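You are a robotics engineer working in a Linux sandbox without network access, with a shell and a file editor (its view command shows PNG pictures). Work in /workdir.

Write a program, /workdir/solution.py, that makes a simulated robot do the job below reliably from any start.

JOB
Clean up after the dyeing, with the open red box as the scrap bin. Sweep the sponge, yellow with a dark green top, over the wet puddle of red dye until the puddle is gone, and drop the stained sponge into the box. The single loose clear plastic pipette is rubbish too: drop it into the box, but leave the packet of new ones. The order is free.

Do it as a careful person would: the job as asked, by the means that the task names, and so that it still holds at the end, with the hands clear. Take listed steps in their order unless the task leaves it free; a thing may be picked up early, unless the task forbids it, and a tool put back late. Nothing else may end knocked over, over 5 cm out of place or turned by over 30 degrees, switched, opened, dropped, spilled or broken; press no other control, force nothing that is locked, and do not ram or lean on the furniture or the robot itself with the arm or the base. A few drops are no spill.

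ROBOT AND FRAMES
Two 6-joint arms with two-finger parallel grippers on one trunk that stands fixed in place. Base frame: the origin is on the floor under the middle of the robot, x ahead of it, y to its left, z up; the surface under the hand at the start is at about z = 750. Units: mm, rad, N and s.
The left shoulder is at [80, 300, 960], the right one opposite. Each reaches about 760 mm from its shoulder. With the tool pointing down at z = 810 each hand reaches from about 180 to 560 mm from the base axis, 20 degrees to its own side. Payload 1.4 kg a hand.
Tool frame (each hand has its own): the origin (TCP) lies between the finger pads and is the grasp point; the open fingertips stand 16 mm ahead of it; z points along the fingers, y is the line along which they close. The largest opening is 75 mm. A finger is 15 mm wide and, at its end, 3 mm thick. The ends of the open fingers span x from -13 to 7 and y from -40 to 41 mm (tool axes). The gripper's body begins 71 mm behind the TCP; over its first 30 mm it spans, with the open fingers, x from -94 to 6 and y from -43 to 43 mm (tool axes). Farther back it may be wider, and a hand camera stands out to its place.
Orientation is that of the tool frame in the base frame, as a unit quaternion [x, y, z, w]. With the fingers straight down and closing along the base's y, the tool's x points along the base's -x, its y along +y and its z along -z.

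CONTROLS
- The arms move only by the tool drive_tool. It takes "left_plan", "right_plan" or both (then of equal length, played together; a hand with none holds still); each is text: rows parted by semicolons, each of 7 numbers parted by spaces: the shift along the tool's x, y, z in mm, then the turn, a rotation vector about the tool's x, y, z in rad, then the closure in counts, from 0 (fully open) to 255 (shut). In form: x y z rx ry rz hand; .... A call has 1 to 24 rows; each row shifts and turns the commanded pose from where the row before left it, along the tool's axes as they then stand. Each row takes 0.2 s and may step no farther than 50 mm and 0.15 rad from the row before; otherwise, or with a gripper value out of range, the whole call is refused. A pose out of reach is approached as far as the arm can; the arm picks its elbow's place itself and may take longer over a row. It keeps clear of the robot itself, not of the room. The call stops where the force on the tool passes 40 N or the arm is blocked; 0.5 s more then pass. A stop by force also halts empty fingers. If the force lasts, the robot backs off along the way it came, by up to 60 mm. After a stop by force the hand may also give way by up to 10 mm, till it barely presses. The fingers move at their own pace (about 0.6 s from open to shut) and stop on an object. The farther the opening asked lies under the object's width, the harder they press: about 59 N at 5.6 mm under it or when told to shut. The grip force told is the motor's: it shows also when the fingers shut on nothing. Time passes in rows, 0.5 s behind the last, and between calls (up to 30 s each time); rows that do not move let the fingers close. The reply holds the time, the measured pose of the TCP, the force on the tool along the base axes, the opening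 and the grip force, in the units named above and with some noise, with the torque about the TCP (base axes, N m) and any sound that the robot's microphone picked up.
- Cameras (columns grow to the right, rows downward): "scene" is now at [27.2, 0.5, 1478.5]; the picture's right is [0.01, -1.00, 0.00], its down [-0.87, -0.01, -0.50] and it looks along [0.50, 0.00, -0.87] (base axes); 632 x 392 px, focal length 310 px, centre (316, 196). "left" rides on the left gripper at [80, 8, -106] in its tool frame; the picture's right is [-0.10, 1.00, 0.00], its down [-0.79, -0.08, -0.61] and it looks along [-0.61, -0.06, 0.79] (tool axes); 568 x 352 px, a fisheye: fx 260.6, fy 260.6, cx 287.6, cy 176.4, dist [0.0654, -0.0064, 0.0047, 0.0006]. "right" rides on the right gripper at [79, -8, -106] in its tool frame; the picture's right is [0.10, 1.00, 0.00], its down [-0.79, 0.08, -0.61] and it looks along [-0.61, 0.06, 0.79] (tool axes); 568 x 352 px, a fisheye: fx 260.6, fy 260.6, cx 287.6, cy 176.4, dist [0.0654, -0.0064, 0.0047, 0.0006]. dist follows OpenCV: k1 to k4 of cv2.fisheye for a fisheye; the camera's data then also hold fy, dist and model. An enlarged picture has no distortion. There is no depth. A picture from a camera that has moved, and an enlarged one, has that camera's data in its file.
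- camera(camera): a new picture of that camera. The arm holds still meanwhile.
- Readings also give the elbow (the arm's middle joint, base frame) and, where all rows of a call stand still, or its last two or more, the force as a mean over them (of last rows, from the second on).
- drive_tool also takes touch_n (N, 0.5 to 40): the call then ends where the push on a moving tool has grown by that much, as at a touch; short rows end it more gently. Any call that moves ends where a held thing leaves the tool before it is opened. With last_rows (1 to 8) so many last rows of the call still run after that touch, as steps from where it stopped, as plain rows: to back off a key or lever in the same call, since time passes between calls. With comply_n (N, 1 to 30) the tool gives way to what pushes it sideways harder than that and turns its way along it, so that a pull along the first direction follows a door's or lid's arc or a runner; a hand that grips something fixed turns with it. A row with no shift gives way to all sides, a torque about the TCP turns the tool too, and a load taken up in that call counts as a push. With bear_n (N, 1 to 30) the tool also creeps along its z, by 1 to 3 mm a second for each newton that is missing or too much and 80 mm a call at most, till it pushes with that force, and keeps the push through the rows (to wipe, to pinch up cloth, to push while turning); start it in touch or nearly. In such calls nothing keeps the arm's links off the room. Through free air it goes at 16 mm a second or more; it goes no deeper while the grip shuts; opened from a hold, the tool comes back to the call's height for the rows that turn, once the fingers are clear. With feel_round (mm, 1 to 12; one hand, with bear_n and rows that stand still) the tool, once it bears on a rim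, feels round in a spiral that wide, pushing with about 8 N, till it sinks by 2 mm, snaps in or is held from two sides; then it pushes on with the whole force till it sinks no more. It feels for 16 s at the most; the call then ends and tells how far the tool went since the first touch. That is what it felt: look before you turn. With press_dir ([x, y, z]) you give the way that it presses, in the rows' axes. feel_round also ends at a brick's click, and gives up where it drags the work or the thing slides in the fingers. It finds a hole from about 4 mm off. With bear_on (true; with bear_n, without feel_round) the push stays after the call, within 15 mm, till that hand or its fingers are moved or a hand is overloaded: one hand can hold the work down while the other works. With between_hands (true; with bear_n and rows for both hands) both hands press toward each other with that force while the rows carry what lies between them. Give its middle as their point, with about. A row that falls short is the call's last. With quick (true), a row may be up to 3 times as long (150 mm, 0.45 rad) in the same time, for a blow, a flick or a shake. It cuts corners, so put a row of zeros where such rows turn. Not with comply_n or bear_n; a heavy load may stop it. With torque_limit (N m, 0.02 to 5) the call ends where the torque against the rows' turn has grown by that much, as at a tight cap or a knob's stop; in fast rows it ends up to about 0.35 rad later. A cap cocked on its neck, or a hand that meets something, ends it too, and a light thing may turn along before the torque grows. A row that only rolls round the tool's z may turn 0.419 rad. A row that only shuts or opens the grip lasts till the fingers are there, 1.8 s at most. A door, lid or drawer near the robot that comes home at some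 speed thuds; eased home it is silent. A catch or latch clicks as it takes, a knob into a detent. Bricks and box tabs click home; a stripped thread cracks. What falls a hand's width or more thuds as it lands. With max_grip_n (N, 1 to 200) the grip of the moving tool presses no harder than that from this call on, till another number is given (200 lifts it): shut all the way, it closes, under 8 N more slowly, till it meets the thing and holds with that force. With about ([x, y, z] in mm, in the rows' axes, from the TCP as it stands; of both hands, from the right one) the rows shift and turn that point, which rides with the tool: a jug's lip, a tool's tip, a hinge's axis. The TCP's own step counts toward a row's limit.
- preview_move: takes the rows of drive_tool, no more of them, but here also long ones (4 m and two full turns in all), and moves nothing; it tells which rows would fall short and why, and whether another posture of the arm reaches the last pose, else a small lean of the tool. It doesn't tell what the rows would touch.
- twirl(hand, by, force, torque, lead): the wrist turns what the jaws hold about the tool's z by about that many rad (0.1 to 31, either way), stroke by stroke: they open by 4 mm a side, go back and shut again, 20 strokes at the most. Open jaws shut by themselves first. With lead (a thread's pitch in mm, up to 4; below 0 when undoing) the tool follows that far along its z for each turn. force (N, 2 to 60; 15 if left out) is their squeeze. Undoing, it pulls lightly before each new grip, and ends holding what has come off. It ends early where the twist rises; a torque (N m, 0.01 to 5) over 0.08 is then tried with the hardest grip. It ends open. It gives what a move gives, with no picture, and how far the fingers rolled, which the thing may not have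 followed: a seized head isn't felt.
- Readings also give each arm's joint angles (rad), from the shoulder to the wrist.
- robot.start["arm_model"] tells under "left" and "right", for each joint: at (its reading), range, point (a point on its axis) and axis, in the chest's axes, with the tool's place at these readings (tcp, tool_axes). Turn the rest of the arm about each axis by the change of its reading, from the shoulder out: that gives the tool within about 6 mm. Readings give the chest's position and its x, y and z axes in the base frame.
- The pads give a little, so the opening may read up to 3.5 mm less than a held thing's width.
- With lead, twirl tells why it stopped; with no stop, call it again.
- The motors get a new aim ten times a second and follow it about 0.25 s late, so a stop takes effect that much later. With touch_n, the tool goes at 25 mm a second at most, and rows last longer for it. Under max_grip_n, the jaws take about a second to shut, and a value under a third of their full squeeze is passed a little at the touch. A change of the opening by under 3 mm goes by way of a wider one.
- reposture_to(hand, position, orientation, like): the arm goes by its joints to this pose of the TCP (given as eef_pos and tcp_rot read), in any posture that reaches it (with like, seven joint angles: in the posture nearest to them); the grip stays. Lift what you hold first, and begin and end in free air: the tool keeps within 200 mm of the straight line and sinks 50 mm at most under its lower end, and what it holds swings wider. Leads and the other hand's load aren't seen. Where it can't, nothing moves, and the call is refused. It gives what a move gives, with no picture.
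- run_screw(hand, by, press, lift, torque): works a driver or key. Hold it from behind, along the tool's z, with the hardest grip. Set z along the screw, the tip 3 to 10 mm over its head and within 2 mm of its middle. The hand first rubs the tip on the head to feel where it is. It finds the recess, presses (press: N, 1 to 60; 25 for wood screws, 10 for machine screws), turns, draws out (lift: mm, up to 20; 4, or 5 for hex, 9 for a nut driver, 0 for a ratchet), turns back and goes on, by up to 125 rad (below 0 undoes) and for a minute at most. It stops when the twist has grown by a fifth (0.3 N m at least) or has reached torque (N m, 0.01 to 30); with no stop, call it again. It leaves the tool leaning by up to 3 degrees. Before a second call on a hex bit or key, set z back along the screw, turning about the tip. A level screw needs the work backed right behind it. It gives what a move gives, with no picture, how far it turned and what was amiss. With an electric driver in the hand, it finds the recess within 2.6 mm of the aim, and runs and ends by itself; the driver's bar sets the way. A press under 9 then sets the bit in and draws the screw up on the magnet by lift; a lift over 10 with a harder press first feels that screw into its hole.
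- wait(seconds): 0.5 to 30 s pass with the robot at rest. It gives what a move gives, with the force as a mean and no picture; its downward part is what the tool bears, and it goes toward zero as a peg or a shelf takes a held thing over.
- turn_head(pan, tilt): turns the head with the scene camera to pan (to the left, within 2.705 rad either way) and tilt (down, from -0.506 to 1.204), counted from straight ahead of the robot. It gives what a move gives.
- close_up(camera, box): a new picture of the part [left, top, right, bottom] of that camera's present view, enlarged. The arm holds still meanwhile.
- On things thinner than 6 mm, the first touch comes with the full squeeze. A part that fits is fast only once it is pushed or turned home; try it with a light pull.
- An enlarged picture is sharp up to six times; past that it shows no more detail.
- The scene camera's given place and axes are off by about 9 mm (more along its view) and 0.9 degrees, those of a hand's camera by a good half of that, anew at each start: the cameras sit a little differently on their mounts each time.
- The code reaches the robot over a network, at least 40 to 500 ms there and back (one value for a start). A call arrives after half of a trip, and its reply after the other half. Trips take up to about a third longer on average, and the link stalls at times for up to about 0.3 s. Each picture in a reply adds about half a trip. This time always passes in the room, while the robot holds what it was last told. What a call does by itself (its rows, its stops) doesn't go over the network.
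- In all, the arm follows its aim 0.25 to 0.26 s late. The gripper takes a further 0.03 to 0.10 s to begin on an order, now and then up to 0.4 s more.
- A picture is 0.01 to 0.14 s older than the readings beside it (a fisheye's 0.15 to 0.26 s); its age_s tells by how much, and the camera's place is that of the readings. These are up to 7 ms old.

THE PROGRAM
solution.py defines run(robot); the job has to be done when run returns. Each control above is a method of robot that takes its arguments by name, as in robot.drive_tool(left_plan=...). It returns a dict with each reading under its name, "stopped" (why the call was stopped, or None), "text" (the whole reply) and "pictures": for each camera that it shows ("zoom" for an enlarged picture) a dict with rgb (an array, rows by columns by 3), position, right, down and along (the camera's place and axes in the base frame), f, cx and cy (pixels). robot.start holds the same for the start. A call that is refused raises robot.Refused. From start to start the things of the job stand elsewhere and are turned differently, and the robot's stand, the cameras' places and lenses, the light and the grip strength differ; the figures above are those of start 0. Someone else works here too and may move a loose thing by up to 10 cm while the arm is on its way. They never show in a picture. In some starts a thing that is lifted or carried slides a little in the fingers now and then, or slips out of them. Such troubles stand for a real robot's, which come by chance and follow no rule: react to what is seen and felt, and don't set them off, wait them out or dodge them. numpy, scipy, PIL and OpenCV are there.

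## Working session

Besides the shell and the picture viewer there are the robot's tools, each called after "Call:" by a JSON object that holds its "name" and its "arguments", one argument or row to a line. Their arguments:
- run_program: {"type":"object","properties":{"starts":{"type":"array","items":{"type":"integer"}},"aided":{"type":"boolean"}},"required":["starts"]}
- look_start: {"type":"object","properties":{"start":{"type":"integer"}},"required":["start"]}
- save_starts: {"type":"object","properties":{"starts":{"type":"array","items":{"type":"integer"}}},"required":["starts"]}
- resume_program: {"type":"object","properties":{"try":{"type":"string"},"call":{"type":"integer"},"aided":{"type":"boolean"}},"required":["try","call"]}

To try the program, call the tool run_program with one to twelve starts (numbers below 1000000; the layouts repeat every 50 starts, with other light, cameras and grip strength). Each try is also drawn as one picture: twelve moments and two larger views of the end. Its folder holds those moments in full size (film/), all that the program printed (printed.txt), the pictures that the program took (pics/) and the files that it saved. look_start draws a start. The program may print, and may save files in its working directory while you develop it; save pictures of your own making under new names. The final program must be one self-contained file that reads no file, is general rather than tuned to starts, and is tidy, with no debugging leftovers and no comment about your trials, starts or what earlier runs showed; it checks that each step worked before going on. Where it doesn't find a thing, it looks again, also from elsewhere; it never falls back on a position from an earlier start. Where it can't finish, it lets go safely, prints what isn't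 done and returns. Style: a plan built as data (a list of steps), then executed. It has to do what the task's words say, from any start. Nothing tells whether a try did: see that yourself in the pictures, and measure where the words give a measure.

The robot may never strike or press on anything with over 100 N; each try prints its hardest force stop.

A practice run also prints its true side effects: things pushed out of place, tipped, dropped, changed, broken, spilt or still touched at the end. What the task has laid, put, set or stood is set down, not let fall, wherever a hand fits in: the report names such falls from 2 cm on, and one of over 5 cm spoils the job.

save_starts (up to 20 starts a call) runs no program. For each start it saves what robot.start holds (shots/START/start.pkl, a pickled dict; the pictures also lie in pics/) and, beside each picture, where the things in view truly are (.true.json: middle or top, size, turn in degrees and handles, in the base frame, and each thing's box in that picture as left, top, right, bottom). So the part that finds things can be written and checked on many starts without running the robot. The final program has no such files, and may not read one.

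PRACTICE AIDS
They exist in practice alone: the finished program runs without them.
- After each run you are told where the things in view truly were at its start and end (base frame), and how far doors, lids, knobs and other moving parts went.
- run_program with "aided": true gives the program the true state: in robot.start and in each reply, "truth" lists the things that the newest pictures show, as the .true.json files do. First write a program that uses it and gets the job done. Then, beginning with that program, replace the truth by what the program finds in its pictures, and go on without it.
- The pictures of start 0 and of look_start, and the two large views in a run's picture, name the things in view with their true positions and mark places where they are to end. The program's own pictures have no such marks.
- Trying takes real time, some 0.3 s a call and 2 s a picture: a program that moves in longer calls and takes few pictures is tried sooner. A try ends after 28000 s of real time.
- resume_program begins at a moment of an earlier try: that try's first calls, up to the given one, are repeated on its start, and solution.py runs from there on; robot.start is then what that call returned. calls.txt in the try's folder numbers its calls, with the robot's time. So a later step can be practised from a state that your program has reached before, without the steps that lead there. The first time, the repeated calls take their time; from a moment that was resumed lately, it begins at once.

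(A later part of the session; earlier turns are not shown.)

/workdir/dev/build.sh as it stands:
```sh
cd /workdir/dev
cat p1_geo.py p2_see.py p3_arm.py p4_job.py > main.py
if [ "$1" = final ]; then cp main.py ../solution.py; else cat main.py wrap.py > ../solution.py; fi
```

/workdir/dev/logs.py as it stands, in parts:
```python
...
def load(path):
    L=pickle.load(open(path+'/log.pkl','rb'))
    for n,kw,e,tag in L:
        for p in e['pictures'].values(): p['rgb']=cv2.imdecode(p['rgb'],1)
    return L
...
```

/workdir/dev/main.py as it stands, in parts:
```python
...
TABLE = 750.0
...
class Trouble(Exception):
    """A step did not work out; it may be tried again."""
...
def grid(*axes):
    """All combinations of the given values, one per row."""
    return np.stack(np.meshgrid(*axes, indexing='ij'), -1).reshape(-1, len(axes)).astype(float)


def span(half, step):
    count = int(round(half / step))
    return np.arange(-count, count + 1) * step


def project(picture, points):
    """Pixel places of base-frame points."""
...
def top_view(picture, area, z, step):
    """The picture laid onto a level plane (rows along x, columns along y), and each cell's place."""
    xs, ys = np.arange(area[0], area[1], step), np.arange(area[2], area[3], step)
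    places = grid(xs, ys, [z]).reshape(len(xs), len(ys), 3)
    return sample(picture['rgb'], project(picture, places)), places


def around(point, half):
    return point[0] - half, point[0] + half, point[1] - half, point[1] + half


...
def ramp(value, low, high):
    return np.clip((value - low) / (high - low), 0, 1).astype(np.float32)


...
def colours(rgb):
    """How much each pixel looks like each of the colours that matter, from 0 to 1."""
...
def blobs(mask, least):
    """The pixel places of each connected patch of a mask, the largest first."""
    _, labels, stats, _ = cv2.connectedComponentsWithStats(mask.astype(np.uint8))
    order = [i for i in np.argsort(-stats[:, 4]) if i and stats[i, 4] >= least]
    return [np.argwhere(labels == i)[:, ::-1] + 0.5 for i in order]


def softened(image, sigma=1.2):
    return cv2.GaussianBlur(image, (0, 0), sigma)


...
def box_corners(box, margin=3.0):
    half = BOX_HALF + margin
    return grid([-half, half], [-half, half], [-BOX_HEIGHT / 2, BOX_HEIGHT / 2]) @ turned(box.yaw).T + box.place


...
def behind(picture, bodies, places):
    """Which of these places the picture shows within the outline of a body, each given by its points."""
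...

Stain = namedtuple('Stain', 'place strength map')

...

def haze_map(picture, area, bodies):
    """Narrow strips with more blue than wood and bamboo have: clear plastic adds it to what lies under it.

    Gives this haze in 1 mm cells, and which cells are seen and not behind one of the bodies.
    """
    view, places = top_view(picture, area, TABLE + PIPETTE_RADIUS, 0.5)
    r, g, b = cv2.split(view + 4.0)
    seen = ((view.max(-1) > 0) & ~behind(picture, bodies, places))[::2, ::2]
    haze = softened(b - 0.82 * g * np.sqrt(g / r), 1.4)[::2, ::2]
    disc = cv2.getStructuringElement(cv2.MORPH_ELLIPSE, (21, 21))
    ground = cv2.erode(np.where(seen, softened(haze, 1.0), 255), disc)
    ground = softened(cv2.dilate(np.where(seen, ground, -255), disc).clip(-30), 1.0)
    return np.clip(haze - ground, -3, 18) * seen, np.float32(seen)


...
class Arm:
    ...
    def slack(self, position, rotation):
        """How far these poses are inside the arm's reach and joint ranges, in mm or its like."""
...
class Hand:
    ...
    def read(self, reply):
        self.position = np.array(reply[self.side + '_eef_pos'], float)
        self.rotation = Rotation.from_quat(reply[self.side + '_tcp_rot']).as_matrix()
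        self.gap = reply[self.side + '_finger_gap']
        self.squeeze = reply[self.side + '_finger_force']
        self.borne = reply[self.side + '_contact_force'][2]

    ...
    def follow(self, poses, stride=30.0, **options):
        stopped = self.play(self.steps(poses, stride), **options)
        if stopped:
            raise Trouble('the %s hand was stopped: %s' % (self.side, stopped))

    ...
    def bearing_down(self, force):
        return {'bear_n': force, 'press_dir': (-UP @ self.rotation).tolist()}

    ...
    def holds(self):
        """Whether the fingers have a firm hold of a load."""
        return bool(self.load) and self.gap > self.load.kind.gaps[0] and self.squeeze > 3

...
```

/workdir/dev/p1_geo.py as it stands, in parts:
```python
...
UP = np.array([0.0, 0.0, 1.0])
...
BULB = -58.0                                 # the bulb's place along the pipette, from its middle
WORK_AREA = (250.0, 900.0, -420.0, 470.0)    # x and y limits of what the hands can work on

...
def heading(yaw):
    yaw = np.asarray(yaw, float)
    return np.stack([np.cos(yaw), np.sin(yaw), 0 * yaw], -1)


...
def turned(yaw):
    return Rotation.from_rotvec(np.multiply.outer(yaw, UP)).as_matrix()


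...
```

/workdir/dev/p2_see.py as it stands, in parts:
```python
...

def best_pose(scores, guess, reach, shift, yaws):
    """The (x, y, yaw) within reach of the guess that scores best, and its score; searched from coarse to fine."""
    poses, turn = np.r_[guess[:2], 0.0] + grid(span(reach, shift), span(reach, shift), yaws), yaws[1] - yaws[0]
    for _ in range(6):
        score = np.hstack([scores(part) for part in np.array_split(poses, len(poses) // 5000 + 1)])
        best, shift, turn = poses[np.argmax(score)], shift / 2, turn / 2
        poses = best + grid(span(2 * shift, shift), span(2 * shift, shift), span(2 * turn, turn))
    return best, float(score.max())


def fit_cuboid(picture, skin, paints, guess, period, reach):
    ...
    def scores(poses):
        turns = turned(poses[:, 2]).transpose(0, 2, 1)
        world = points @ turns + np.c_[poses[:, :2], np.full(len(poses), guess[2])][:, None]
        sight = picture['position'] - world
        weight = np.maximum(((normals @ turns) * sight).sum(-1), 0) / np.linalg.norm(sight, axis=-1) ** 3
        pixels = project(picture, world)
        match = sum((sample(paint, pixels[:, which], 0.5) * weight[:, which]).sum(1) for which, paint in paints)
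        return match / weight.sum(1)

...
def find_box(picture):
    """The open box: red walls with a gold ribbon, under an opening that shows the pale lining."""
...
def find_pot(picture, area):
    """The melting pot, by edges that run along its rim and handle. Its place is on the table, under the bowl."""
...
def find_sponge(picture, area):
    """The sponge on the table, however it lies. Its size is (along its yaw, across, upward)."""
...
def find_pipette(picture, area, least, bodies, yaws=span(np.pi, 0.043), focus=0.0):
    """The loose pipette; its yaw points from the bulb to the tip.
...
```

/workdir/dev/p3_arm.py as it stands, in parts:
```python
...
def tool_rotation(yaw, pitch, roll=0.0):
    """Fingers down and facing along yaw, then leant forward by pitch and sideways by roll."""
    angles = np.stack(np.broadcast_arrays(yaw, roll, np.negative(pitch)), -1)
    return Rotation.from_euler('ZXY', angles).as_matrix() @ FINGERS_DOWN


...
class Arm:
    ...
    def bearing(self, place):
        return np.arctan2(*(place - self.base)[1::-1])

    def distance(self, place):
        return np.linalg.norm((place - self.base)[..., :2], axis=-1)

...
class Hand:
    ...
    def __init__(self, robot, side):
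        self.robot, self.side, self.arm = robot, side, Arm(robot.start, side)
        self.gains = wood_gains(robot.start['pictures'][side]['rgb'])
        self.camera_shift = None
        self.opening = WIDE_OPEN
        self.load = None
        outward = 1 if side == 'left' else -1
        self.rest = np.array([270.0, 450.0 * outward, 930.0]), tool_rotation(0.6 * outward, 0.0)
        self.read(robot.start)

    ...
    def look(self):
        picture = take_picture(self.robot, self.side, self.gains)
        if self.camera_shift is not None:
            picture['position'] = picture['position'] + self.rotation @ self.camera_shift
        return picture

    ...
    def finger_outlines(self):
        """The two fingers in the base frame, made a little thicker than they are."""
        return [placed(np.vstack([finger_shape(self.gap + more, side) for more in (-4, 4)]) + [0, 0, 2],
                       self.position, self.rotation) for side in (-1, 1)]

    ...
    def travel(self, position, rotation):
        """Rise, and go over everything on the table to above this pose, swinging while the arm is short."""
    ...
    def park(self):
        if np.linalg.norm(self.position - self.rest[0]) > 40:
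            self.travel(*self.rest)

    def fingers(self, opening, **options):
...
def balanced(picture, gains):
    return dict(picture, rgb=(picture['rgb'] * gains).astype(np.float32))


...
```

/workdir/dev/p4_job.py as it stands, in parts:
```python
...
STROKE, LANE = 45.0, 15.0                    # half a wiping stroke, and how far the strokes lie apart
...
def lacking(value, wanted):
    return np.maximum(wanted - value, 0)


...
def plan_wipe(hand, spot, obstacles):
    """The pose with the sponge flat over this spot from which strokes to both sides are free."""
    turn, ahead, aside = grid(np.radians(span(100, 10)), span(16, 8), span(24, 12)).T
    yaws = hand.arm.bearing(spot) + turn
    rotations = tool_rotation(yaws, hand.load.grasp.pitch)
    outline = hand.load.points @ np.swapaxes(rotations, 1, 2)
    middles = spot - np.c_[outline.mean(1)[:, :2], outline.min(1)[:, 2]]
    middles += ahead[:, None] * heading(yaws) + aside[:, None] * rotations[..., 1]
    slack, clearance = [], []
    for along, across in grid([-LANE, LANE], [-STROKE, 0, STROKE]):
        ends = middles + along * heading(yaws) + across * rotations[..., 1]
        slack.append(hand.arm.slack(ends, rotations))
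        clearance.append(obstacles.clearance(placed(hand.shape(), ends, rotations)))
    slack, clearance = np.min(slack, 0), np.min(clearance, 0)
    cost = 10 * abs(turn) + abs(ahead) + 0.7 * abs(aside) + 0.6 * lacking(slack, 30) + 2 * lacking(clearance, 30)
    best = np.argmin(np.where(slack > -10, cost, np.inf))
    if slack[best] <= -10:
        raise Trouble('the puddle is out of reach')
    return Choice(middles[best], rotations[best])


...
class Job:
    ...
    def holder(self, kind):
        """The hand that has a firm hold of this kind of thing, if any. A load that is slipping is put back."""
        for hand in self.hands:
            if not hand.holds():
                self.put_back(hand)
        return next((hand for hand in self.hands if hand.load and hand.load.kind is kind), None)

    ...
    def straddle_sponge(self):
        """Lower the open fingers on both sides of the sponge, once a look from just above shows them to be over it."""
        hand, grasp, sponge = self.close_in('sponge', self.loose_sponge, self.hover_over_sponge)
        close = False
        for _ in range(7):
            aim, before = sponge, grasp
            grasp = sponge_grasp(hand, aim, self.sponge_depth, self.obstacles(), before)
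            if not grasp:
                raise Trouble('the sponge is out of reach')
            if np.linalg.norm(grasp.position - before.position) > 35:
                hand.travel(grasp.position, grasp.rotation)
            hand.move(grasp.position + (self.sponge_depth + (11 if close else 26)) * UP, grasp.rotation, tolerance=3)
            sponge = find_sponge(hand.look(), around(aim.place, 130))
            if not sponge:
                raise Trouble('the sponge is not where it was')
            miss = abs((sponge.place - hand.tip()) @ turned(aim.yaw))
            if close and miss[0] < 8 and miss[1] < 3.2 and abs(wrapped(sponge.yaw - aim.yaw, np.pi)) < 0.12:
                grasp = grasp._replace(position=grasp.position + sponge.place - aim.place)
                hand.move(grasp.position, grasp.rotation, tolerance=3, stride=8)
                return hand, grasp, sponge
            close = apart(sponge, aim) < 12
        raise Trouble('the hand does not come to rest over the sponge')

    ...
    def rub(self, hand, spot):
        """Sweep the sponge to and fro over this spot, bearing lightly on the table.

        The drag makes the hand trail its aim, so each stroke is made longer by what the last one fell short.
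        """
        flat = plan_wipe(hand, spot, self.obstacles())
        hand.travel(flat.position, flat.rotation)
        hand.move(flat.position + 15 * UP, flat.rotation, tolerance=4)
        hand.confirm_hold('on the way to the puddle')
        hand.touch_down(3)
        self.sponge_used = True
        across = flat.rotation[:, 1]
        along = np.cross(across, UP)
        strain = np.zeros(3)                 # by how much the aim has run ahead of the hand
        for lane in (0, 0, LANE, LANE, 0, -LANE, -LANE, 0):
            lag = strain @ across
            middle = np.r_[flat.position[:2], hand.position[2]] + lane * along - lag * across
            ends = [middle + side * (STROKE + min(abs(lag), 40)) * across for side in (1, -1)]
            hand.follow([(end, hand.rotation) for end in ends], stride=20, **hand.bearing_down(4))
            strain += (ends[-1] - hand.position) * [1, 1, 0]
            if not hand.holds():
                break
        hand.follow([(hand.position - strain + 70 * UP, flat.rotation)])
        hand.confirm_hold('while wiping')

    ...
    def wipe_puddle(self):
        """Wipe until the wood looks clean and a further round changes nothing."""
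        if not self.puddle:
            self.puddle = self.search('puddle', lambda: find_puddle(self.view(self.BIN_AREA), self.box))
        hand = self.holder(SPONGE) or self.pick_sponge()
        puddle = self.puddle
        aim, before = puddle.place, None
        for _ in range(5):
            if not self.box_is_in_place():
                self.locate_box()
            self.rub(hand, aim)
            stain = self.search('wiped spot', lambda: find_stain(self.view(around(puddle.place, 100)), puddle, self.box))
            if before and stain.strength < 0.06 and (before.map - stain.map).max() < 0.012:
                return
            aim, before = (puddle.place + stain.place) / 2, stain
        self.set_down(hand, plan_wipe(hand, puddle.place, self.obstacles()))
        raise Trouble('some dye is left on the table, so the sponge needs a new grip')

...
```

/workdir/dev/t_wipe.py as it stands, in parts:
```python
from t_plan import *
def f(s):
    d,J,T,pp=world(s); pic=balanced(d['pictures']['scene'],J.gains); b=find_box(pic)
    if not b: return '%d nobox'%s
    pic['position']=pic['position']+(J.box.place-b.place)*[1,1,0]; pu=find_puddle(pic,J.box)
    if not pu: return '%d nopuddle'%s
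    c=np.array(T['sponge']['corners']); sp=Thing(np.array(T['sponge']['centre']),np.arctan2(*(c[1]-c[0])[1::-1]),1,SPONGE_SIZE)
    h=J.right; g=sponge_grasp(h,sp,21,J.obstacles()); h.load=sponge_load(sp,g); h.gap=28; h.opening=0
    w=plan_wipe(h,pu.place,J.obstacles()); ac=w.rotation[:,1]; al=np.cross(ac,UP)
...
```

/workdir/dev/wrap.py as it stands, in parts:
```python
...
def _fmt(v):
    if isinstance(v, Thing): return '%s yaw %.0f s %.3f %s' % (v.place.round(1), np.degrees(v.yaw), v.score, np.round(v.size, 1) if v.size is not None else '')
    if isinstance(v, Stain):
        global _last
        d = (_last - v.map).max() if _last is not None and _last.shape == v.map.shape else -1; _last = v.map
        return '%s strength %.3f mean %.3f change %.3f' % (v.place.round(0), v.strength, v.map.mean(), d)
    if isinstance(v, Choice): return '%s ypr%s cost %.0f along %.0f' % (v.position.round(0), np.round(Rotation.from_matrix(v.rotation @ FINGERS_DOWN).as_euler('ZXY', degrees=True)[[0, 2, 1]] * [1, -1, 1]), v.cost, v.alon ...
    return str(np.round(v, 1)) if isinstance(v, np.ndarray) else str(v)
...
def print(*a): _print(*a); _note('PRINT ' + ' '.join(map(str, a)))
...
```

View /workdir/out/m.png

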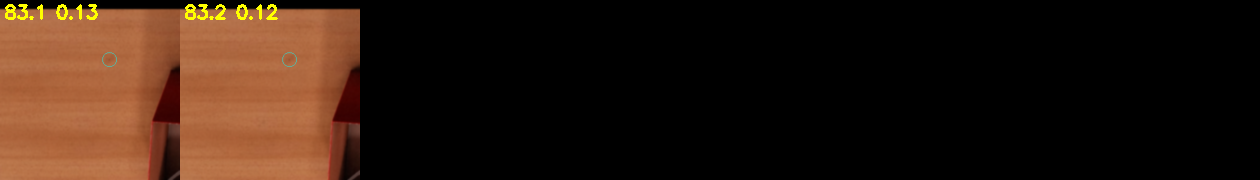

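```bash
cd /workdir/dev; python - <<'E'
def sub(path, old, new, n=1):
    s=open(path).read(); assert s.count(old)==n,(old,s.count(old)); open(path,'w').write(s.replace(old,new))
s=open('p2_see.py').read(); a=s.index("Stain = namedtuple"); b=s.index('def haze_map')
s=s[:a]+'''# What is left after wiping: the place of the largest drop, if any, and the film of dye, at its reddest and as a map.
Stain = namedtuple('Stain', 'drop strength map')


def find_stain(picture, puddle, box):
    """What is redder than clean wood at the puddle's place and around it. None if the place is hidden."""
    view, places = top_view(picture, around(puddle.place, puddle.size + 55), TABLE, 0.5)
    view = softened(view, 2)
    r, g, b = cv2.split(view + 6.0)
    table = colours(view)['wood'] + ramp(g / r, 0.5, 0.44) * ramp(r, 40, 60) > 0.5
    table = cv2.morphologyEx(table.astype(np.uint8), cv2.MORPH_CLOSE, np.ones((15, 15))) > 0
    table &= ~behind(picture, [box_corners(box, 12)], places)
    beyond = np.linalg.norm((places - puddle.place)[..., :2], axis=-1) - puddle.size
    spot, surround = beyond < 0, table & (beyond > 15)
    if table[spot].mean() < 0.6 or surround.sum() < 8000:
        return None
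    tone = np.log(r / g)
    ground = np.maximum(cv2.morphologyEx(tone, cv2.MORPH_OPEN, np.ones((41, 41))), np.median(tone[surround]))
    drops = blobs((tone > ground + 0.22) & table & (beyond < 50), 4)
    drop = places[tuple(drops[0].mean(0)[::-1].astype(int))] if drops else None
    film = np.where(g < 0.3 * r, 0.3, np.log(r * b / (g * g)))
    film = softened(np.where(table, film - np.median(film[surround]), 0).astype(np.float32), 12)
    return Stain(drop, float(film[spot].max()), film[beyond < 25])


'''+s[b:]
open('p2_see.py','w').write(s)
J='p4_job.py'
sub(J,'''            if before and stain.strength < 0.06 and (before.map - stain.map).max() < 0.012:
                return
            aim, before = (puddle.place + stain.place) / 2, stain
''','''            if stain.drop is None and stain.strength < 0.06 and before and (before.map - stain.map).max() < 0.012:
                return
            aim, before = puddle.place if stain.drop is None else stain.drop, stain
''')
sub(J,"grid(np.radians(span(100, 10)), span(16, 8), span(24, 12)).T","grid(np.radians(span(100, 10)), span(32, 8), span(36, 12)).T")
sub(J,'''    best = np.argmin(np.where(slack > -10, cost, np.inf))
    if slack[best] <= -10:
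        raise Trouble('the puddle is out of reach')
''','''    cost[(slack < -10) | (clearance < 12)] = np.inf
    best = np.argmin(cost)
    if np.isinf(cost[best]):
        raise Trouble('the dye is out of reach')
''')
sub('wrap.py',"(v.place.round(0), v.strength","(None if v.drop is None else v.drop.round(0), v.strength")
E
sh build.sh; python - <<'E'
import pickle,time
from main import *
for name,p,puddle,box in pickle.load(open('out/st.pkl','rb')):
    st=find_stain(p,puddle,box)
    if st is None or st.drop is not None or st.strength>.05: print(name[:3]+name[9:], st and (None if st.drop is None else (st.drop-puddle.place)[:2].round().tolist(),round(st.strength,2)),end=' | ')
E
echo; python tr.py 024_start133 110 135 | cut -c1-150; time python t_wipe.py | awk '{print $0}' | grep -v "off -\?0,-\?0"
```

```text
01970.0 ([28.0, -18.0], 0.19) | 01972.0 ([11.0, -31.0], 0.19) | 01972.1 ([-10.0, 36.0], 0.06) | 01979.0 ([5.0, -31.0], 0.15) | 01983.0 ([34.0, -8.0], 0.06) | 020104.0 ([24.0, -16.0], 0.22) | 020104.1 ([24.0, -15.0], 0.21) | 020104.2 ([23.0, -15.0], 0.19) | 020104.3 ([25.0, -17.0], 0.16) | 020104.8 ([26.0, -20.0], 0.08) | 020104.9 ([25.0, -21.0], 0.07) | 020104.10 ([26.0, -22.0], 0.03) | 020104.11 ([26.0, -22.0], 0.03) | 020114.0 ([10.0, -18.0], 0.25) | 020114.1 ([14.0, -24.0], 0.22) | 020114.2 ([14.0, -24.0], 0.21) | 020114.3 ([14.0, -25.0], 0.2) | 020114.26 ([14.0, -28.0], 0.15) | 020115.0 ([16.0, -28.0], 0.07) | 020118.0 ([22.0, -22.0], 0.23) | 024133.0 ([-38.0, 21.0], 0.02) | 024133.1 ([-38.0, 21.0], 0.02) | 
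110 drive rub R[ 504 -240  775] g26 F[-11   2   3] r16 sponge->[ 506 -230  768    0] | 
111 drive rub R[ 463 -224  768] g26 F[-11   1  10] r14 sponge->[ 463 -214  766    0] | 
112 drive rub R[ 476 -223  770] g26 F[-10   2   7] r15 sponge->[ 476 -213  767    0] | 
113 drive rub R[ 483 -234  769] g26 F[-10   2   7] r16 sponge->[ 483 -222  767    0] | 
114 drive rub R[ 474 -247  769] g26 F[-11   3   7] r16 sponge->[ 474 -235  766    0] | 
115 drive rub R[ 476 -260  769] g26 F[-12   3   8] r16 sponge->[ 476 -248  767    0] | 
116 drive rub R[ 470 -251  769] g26 F[-11   2   7] r16 sponge->[ 470 -241  766    0] | 
117 drive rub R[ 457 -252  821] g26 F[ 4  1 -2] r3 sponge->[ 461 -246  810    0] | 
118 drive clear_view R[ 453 -253  872] g26 F[-1 -1 -3] r3 | 
119 drive clear_view R[ 457 -252  910] g26 F[-1 -1 -3] r2 | 
120 drive clear_view R[ 291 -431  931] g26 F[1 0 0] r24 | 
121 drive clear_view R[ 277 -450  932] g26 F[ 2 -1  0] r2 | 
122 close view  | find_stain [ 459. -225.  750.] strength 0.022 mean 0.003 change -1.000
123 close view  | find_box [478.9 -70.3 798.5] yaw -4 s 0.909 | plan_wipe [ 444. -237.  775.] ypr[81. 21.  0.] cost 0 along 0
124 drive rub R[ 430 -244  909] g26 F[-6 -1 -1] r24 | 
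125 drive rub R[ 443 -241  908] g26 F[0 0 0] r1 | 
126 drive rub R[ 447 -236  794] g26 F[3 0 0] r6 sponge->[ 450 -230  783    0] | 
127 drive rub R[ 445 -235  790] g26 F[3 0 0] r1 sponge->[ 448 -228  779    0] | 
128 drive rub R[ 446 -235  776] g26 F[-2  0  4] r7 sponge->[ 448 -228  768    0] | 
129 drive rub R[ 446 -235  773] g26 F[-2  0  5] r7 | 
130 drive rub R[ 448 -236  769] g26 F[-11   1  10] r8 | 
131 drive rub R[ 514 -244  774] g26 F[-9  0  3] r16 sponge->[ 516 -234  767    0] | 
132 drive rub R[ 475 -228  768] g26 F[-12   1  11] r14 sponge->[ 475 -218  766    0] | 
133 drive rub R[ 493 -228  770] g26 F[-9  1  7] r15 sponge->[ 493 -218  767    0] | 
134 drive rub R[ 481 -233  769] g26 F[-11   2   8] r16 sponge->[ 480 -221  767    0] | 
135 drive rub R[ 502 -264  771] g26 F[-9  3  5] r18 sponge->[ 503 -251  767    0] | 
20 pud[ 492. -176.] d188 grasp[106  21   0] c13 wipe[16 21  0] off 0,-12 clr 31 slack 136
33 pud[ 445. -230.] d156 grasp[-10  21   0] c9 wipe[70 21  0] off -8,-0 clr 29 slack 167
real	0m34.821s
user	0m58.034s
sys	0m4.365s
```

```bash
cd /workdir/dev; python - <<'E'
def sub(path, old, new, n=1):
    s=open(path).read(); assert s.count(old)==n,(old,s.count(old)); open(path,'w').write(s.replace(old,new))
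J='p4_job.py'
s=open(J).read(); a=s.index('        strain = np.zeros(3)'); b=s.index('            if not hand.holds():\n                break')
s=s[:a]+'''        strain = np.zeros(3)                 # by how much the aim has run ahead of the hand
        lags = {1: 22.0, -1: 22.0}
        for lane, side in grid([0, 0, LANE, LANE, 0, -LANE, -LANE], [1, -1]):
            reach = side * (STROKE + lags[side]) - strain @ across
            end = np.r_[flat.position[:2], hand.position[2]] + lane * along + reach * across
            hand.follow([(end, hand.rotation)], stride=20, **hand.bearing_down(4))
            strain += (end - hand.position) * [1, 1, 0]
            lags[side] = np.clip((lags[side] + side * strain @ across) / 2, 0, 45)
'''+s[b:]
open(J,'w').write(s)
sub(J,"so each stroke is made longer by what the last one fell short.","so each stroke is made longer by what the last ones fell short.")
E
sh build.sh; awk 'length>120 {print FILENAME": "FNR": "length": "$0}' p1_geo.py p2_see.py p3_arm.py p4_job.py; python -m pyflakes main.py 2>&1 | head
```

```text
p2_see.py: 150: 122:         world = points @ turned(poses[:, 2]).transpose(0, 2, 1) + np.c_[poses[:, :2], np.full(len(poses), TABLE)][:, None]
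p2_see.py: 257: 125:     half = np.interp(cells[..., 0], [-81, -78, -73, -43, -35, 28, 50, 77, 81], [-1.5, 4, 6.5, 6.5, 3.8, 3.8, 2.7, 1.2, -1.5])
p3_arm.py: 22: 131:         layers.append(grid(6 - np.linspace(0, width, int(2.5 + width / 9)), side * (gap / 2 + np.r_[0, thickness]), [16 - height]))
p3_arm.py: 99: 123:         wrist = self.base + heading(swing) * (radius + self.link * np.sin(lean)) + UP * (height - self.link * np.cos(lean))
p4_job.py: 166: 121:     x, y, yaw, tilt = grid(np.arange(300, 620, 12), np.arange(-240, 100, 12), np.radians(span(110, 10)), [0, 0.1, 0.2]).T
p4_job.py: 175: 128:     slack = np.minimum(giver.arm.slack(positions + 40 * UP, rotations), taker.arm.slack(bulbs - theirs @ TIP + 60 * UP, theirs))
p4_job.py: 176: 132:     cost = 2 * lacking(free, 35) + lacking(slack, 25) + 8 * abs(yaw) + 100 * tilt + 0.15 * lacking(-taker.arm.distance(bulbs), -470)
p4_job.py: 289: 125:         return find_pipette(hand.look(), around(expected.place, 135), 0.48, [box_corners(self.box), *hand.finger_outlines()],
p4_job.py: 389: 121:         """Set the fingertips down on both sides of the pipette, once a look from just above shows them to be over it."""
p4_job.py: 409: 122:         """Lift the pipette by its bulb. If the pot is in the way of that, first swing it out by the part that is free."""
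p4_job.py: 532: 121:             stain = self.search('wiped spot', lambda: find_stain(self.view(around(puddle.place, 100)), puddle, self.box))
python3.13: No module named pyflakes
```

```bash
cd /workdir/dev; python - <<'E'
import json
seen={}
for s in (0,2):
  for c in ('scene','left','right'):
    T=json.load(open(f'../shots/{s}/pics/000_{c}.true.json'))['things']
    off=0 if s==0 else 100
    for t in T:
        p=t.get('centre') or t.get('top'); 
        if p and p[0]<800 and abs(p[1])>280: seen[(t['name'],round(p[0],-1),round(p[1]+off,-1))]=t.get('size')
print(seen)
E
```

```text
{('place mat', 480.0, 300.0): [450.0, 300.0, 1.0], ('square glass', 510.0, 350.0): [59.0, 59.0, 58.0], ('wooden wick holder', 500.0, 280.0): [116.0, 10.0, 2.0], ('spice mould', 420.0, 420.0): [98.0, 113.0, 18.0], ('paper cup', 540.0, 440.0): [67.0, 67.0, 89.0], ('long candle wick', 580.0, 330.0): [165.0, 12.0, 12.0], ('fragrance bottle cap', 570.0, 500.0): [21.0, 21.0, 18.0], ('fragrance bottle', 570.0, 500.0): [24.0, 24.0, 58.0], ('short candle wick', 680.0, -300.0): [120.0, 12.0, 12.0], ('short candle wick', 680.0, -250.0): [120.0, 12.0, 12.0], ('short candle wick', 680.0, -280.0): [120.0, 12.0, 12.0], ('paper towel', 420.0, 690.0): None, ('paper towel', 430.0, 700.0): None, ('leaf mould', 710.0, 420.0): [65.0, 55.0, 8.0], ('christmas mould', 700.0, 470.0): [121.0, 99.0, 13.0]}
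```

View /workdir/runs/024_start122/film/05_152s.png

```text
The path /workdir/runs/024_start122/film/05_152s.png does not exist. Please provide a valid path.
```

```bash
ls /workdir/runs/024_start122/film /workdir/runs/024_start122/pics | head -30
```

```text
/workdir/runs/024_start122/film:
00_0s.png
01_13s.png
02_43s.png
03_63s.png
04_85s.png
05_111s.png
06_141s.png
07_172s.png
08_214s.png
09_259s.png
10_321s.png
11_356s.png

/workdir/runs/024_start122/pics:
000_left.json
000_left.png
000_right.json
000_right.png
000_scene.json
000_scene.png
002_scene.json
002_scene.png
005_left.json
005_left.png
009_right.json
009_right.png
010_zoom.json
010_zoom.png
011_zoom.json
```

```bash
cd /workdir/dev; python - <<'E'
import cv2,numpy as np,json
from main import *
V=[]
for r in ('024_start122','024_start117'):
    im=cv2.imread('../runs/%s/pics/002_scene.png'%r); p=json.load(open('../runs/%s/pics/002_scene.json'%r)); p={k:(np.array(v) if isinstance(v,list) else v) for k,v in p.items()}
    for q in ([470,-470,750],[470,470,750],[270,-450,750],[270,450,750]):
        u=project(p,q); cv2.circle(im,(int(u[0]),int(u[1])),5,(255,255,0),2)
    V.append(im)
cv2.imwrite('../out/m.png',np.hstack(V))
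E
```

```text
(no output)
```

View /workdir/out/m.png

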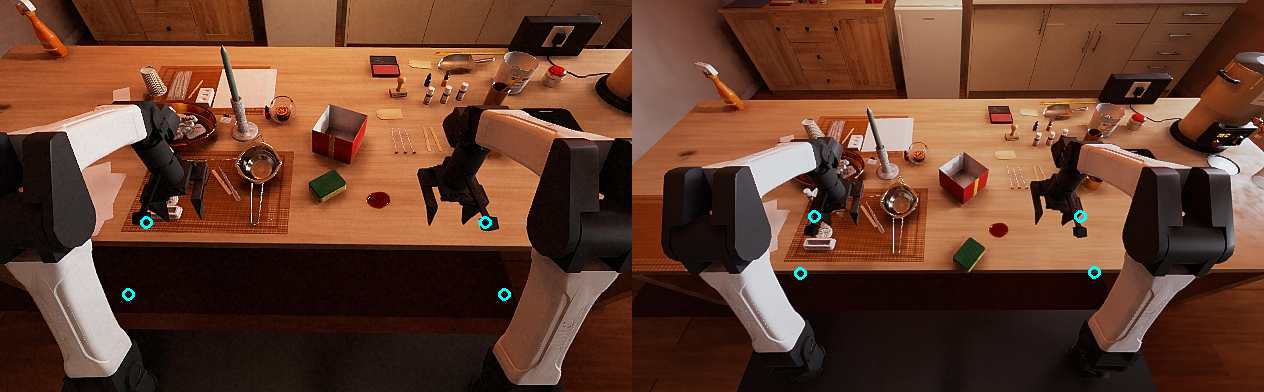

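```bash
cd /workdir/dev; python - <<'E'
def sub(path, old, new, n=1):
    s=open(path).read(); assert s.count(old)==n,(old,s.count(old)); open(path,'w').write(s.replace(old,new))
A,S,J='p3_arm.py','p2_see.py','p4_job.py'
sub('p1_geo.py','(250.0, 900.0, -420.0, 470.0)','(250.0, 900.0, -480.0, 470.0)')
sub(A,'''        outward = 1 if side == 'left' else -1
        self.rest = np.array([270.0, 450.0 * outward, 930.0]), tool_rotation(0.6 * outward, 0.0)
''','')
sub(A,'''        if np.linalg.norm(self.position - self.rest[0]) > 40:
            self.travel(*self.rest)
''','''        """Go out of the head camera's way; a load is kept over the table, in case it slips."""
        position = np.array([490.0, 380.0, 920.0] if self.load else [270.0, 450.0, 930.0])
        position[1] *= 1 if self.side == 'left' else -1
        if np.linalg.norm(self.position - position) > 40:
            self.travel(position, tool_rotation(self.arm.bearing(position), self.load.grasp.pitch if self.load else 0))
''')
sub(S,'''def best_pose(scores''','''def stood(points, poses, z):
    """The points of a thing for each of its poses (x, y, yaw) at height z."""
    return points @ turned(poses[:, 2]).transpose(0, 2, 1) + np.c_[poses[:, :2], np.full(len(poses), z)][:, None]


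def best_pose(scores''')
sub(S,'''        turns = turned(poses[:, 2]).transpose(0, 2, 1)
        world = points @ turns + np.c_[poses[:, :2], np.full(len(poses), guess[2])][:, None]
        sight = picture['position'] - world
        weight = np.maximum(((normals @ turns) * sight).sum(-1), 0) / np.linalg.norm(sight, axis=-1) ** 3
''','''        world, outward = stood(points, poses, guess[2]), stood(normals, poses * [0, 0, 1], 0)
        sight = picture['position'] - world
        weight = np.maximum((outward * sight).sum(-1), 0) / np.linalg.norm(sight, axis=-1) ** 3
''')
sub(S,"points @ turned(poses[:, 2]).transpose(0, 2, 1) + np.c_[poses[:, :2], np.full(len(poses), TABLE)][:, None]","stood(points, poses, TABLE)")
sub(S,"[-81, -78, -73, -43, -35, 28, 50, 77, 81], [-1.5, 4,","[-81, -78, -73, -43, -35, 28, 50, 77, 81],\n                     [-1.5, 4,")
sub(A,"        layers.append(grid(6 - np.linspace(0, width, int(2.5 + width / 9)), side * (gap / 2 + np.r_[0, thickness]), [16 - height]))\n",
"        along = 6 - np.linspace(0, width, int(2.5 + width / 9))\n        layers.append(grid(along, side * (gap / 2 + np.r_[0, thickness]), [16 - height]))\n")
sub(A,"        wrist = self.base + heading(swing) * (radius + self.link * np.sin(lean)) + UP * (height - self.link * np.cos(lean))\n        return wrist - rotation @ self.wrist, rotation",
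"        wrist = heading(swing) * (radius + self.link * np.sin(lean)) + UP * (height - self.link * np.cos(lean))\n        return self.base + wrist - rotation @ self.wrist, rotation")
sub(J,"grid(np.arange(300, 620, 12), np.arange(-240, 100, 12), np.radians(span(110, 10)), [0, 0.1, 0.2]).T","grid(range(300, 620, 12), range(-240, 100, 12), np.radians(span(110, 10)), [0, 0.1, 0.2]).T")
sub(J,"rotations), taker.arm.slack(bulbs - theirs","rotations),\n                       taker.arm.slack(bulbs - theirs")
sub(J,"    cost = 2 * lacking(free, 35) + lacking(slack, 25) + 8 * abs(yaw) + 100 * tilt + 0.15 * lacking(-taker.arm.distance(bulbs), -470)",
"    cost = (2 * lacking(free, 35) + lacking(slack, 25) + 8 * abs(yaw) + 100 * tilt\n            + 0.15 * np.maximum(taker.arm.distance(bulbs) - 470, 0))")
sub(J,'''        return find_pipette(hand.look(), around(expected.place, 135), 0.48, [box_corners(self.box), *hand.finger_outlines()],
                            expected.yaw + span(0.2, 0.04), along)''','''        bodies, yaws = [box_corners(self.box), *hand.finger_outlines()], expected.yaw + span(0.2, 0.04)
        return find_pipette(hand.look(), around(expected.place, 135), 0.48, bodies, yaws, along)''')
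sub(J,"Set the fingertips down on both sides of the pipette, once a look from just above shows them to be over it.","Set the fingertips down on both sides of the pipette, once a close look shows them to be over it.")
sub(J,"Lower the open fingers on both sides of the sponge, once a look from just above shows them to be over it.","Lower the open fingers on both sides of the sponge, once a close look shows them to be over it.")
sub(J,"Lift the pipette by its bulb. If the pot is in the way of that, first swing it out by the part that is free.","Lift the pipette by its bulb. If the pot is in the way, first swing it out by the part that is free.")
sub(J,'''        puddle = self.puddle
        aim, before = puddle.place, None
''','''        puddle = self.puddle
        area, aim, before = around(puddle.place, 100), puddle.place, None
''')
sub(J,"find_stain(self.view(around(puddle.place, 100)), puddle, self.box))","find_stain(self.view(area), puddle, self.box))")
E
sh build.sh; awk 'length>120 {print FILENAME": "FNR": "length": "$0}' p?_*.py; python - <<'E'
from t_plan import *
d,J,T,pp=world(0)
for h,y in ((J.left,380),(J.right,-380)):
    p=np.array([490.,y,920]); print([round(float(h.arm.slack(p,tool_rotation(h.arm.bearing(p),q)))) for q in (0,.1,.35,.63)])
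pic=balanced(d['pictures']['scene'],J.gains); print(find_box(pic),find_sponge(pic,WORK_AREA),find_pot(pic,(300,760,0,460)))
E
```

```text
[5, 34, 89, 156]
[5, 34, 89, 156]
Thing(place=array([ 585.91763349, -109.53009041,  798.5       ]), yaw=np.float64(0.2699806186678728), score=0.8317746553175761, size=None) Thing(place=array([347.26460616,  11.03782384, 766.        ]), yaw=np.float64(-0.057268616081063935), score=0.9061357420312363, size=array([90., 60., 32.])) Thing(place=array([517.65625, 167.96875, 750.     ]), yaw=np.float64(0.00545415391248228), score=0.5834944997599545, size=None)
```

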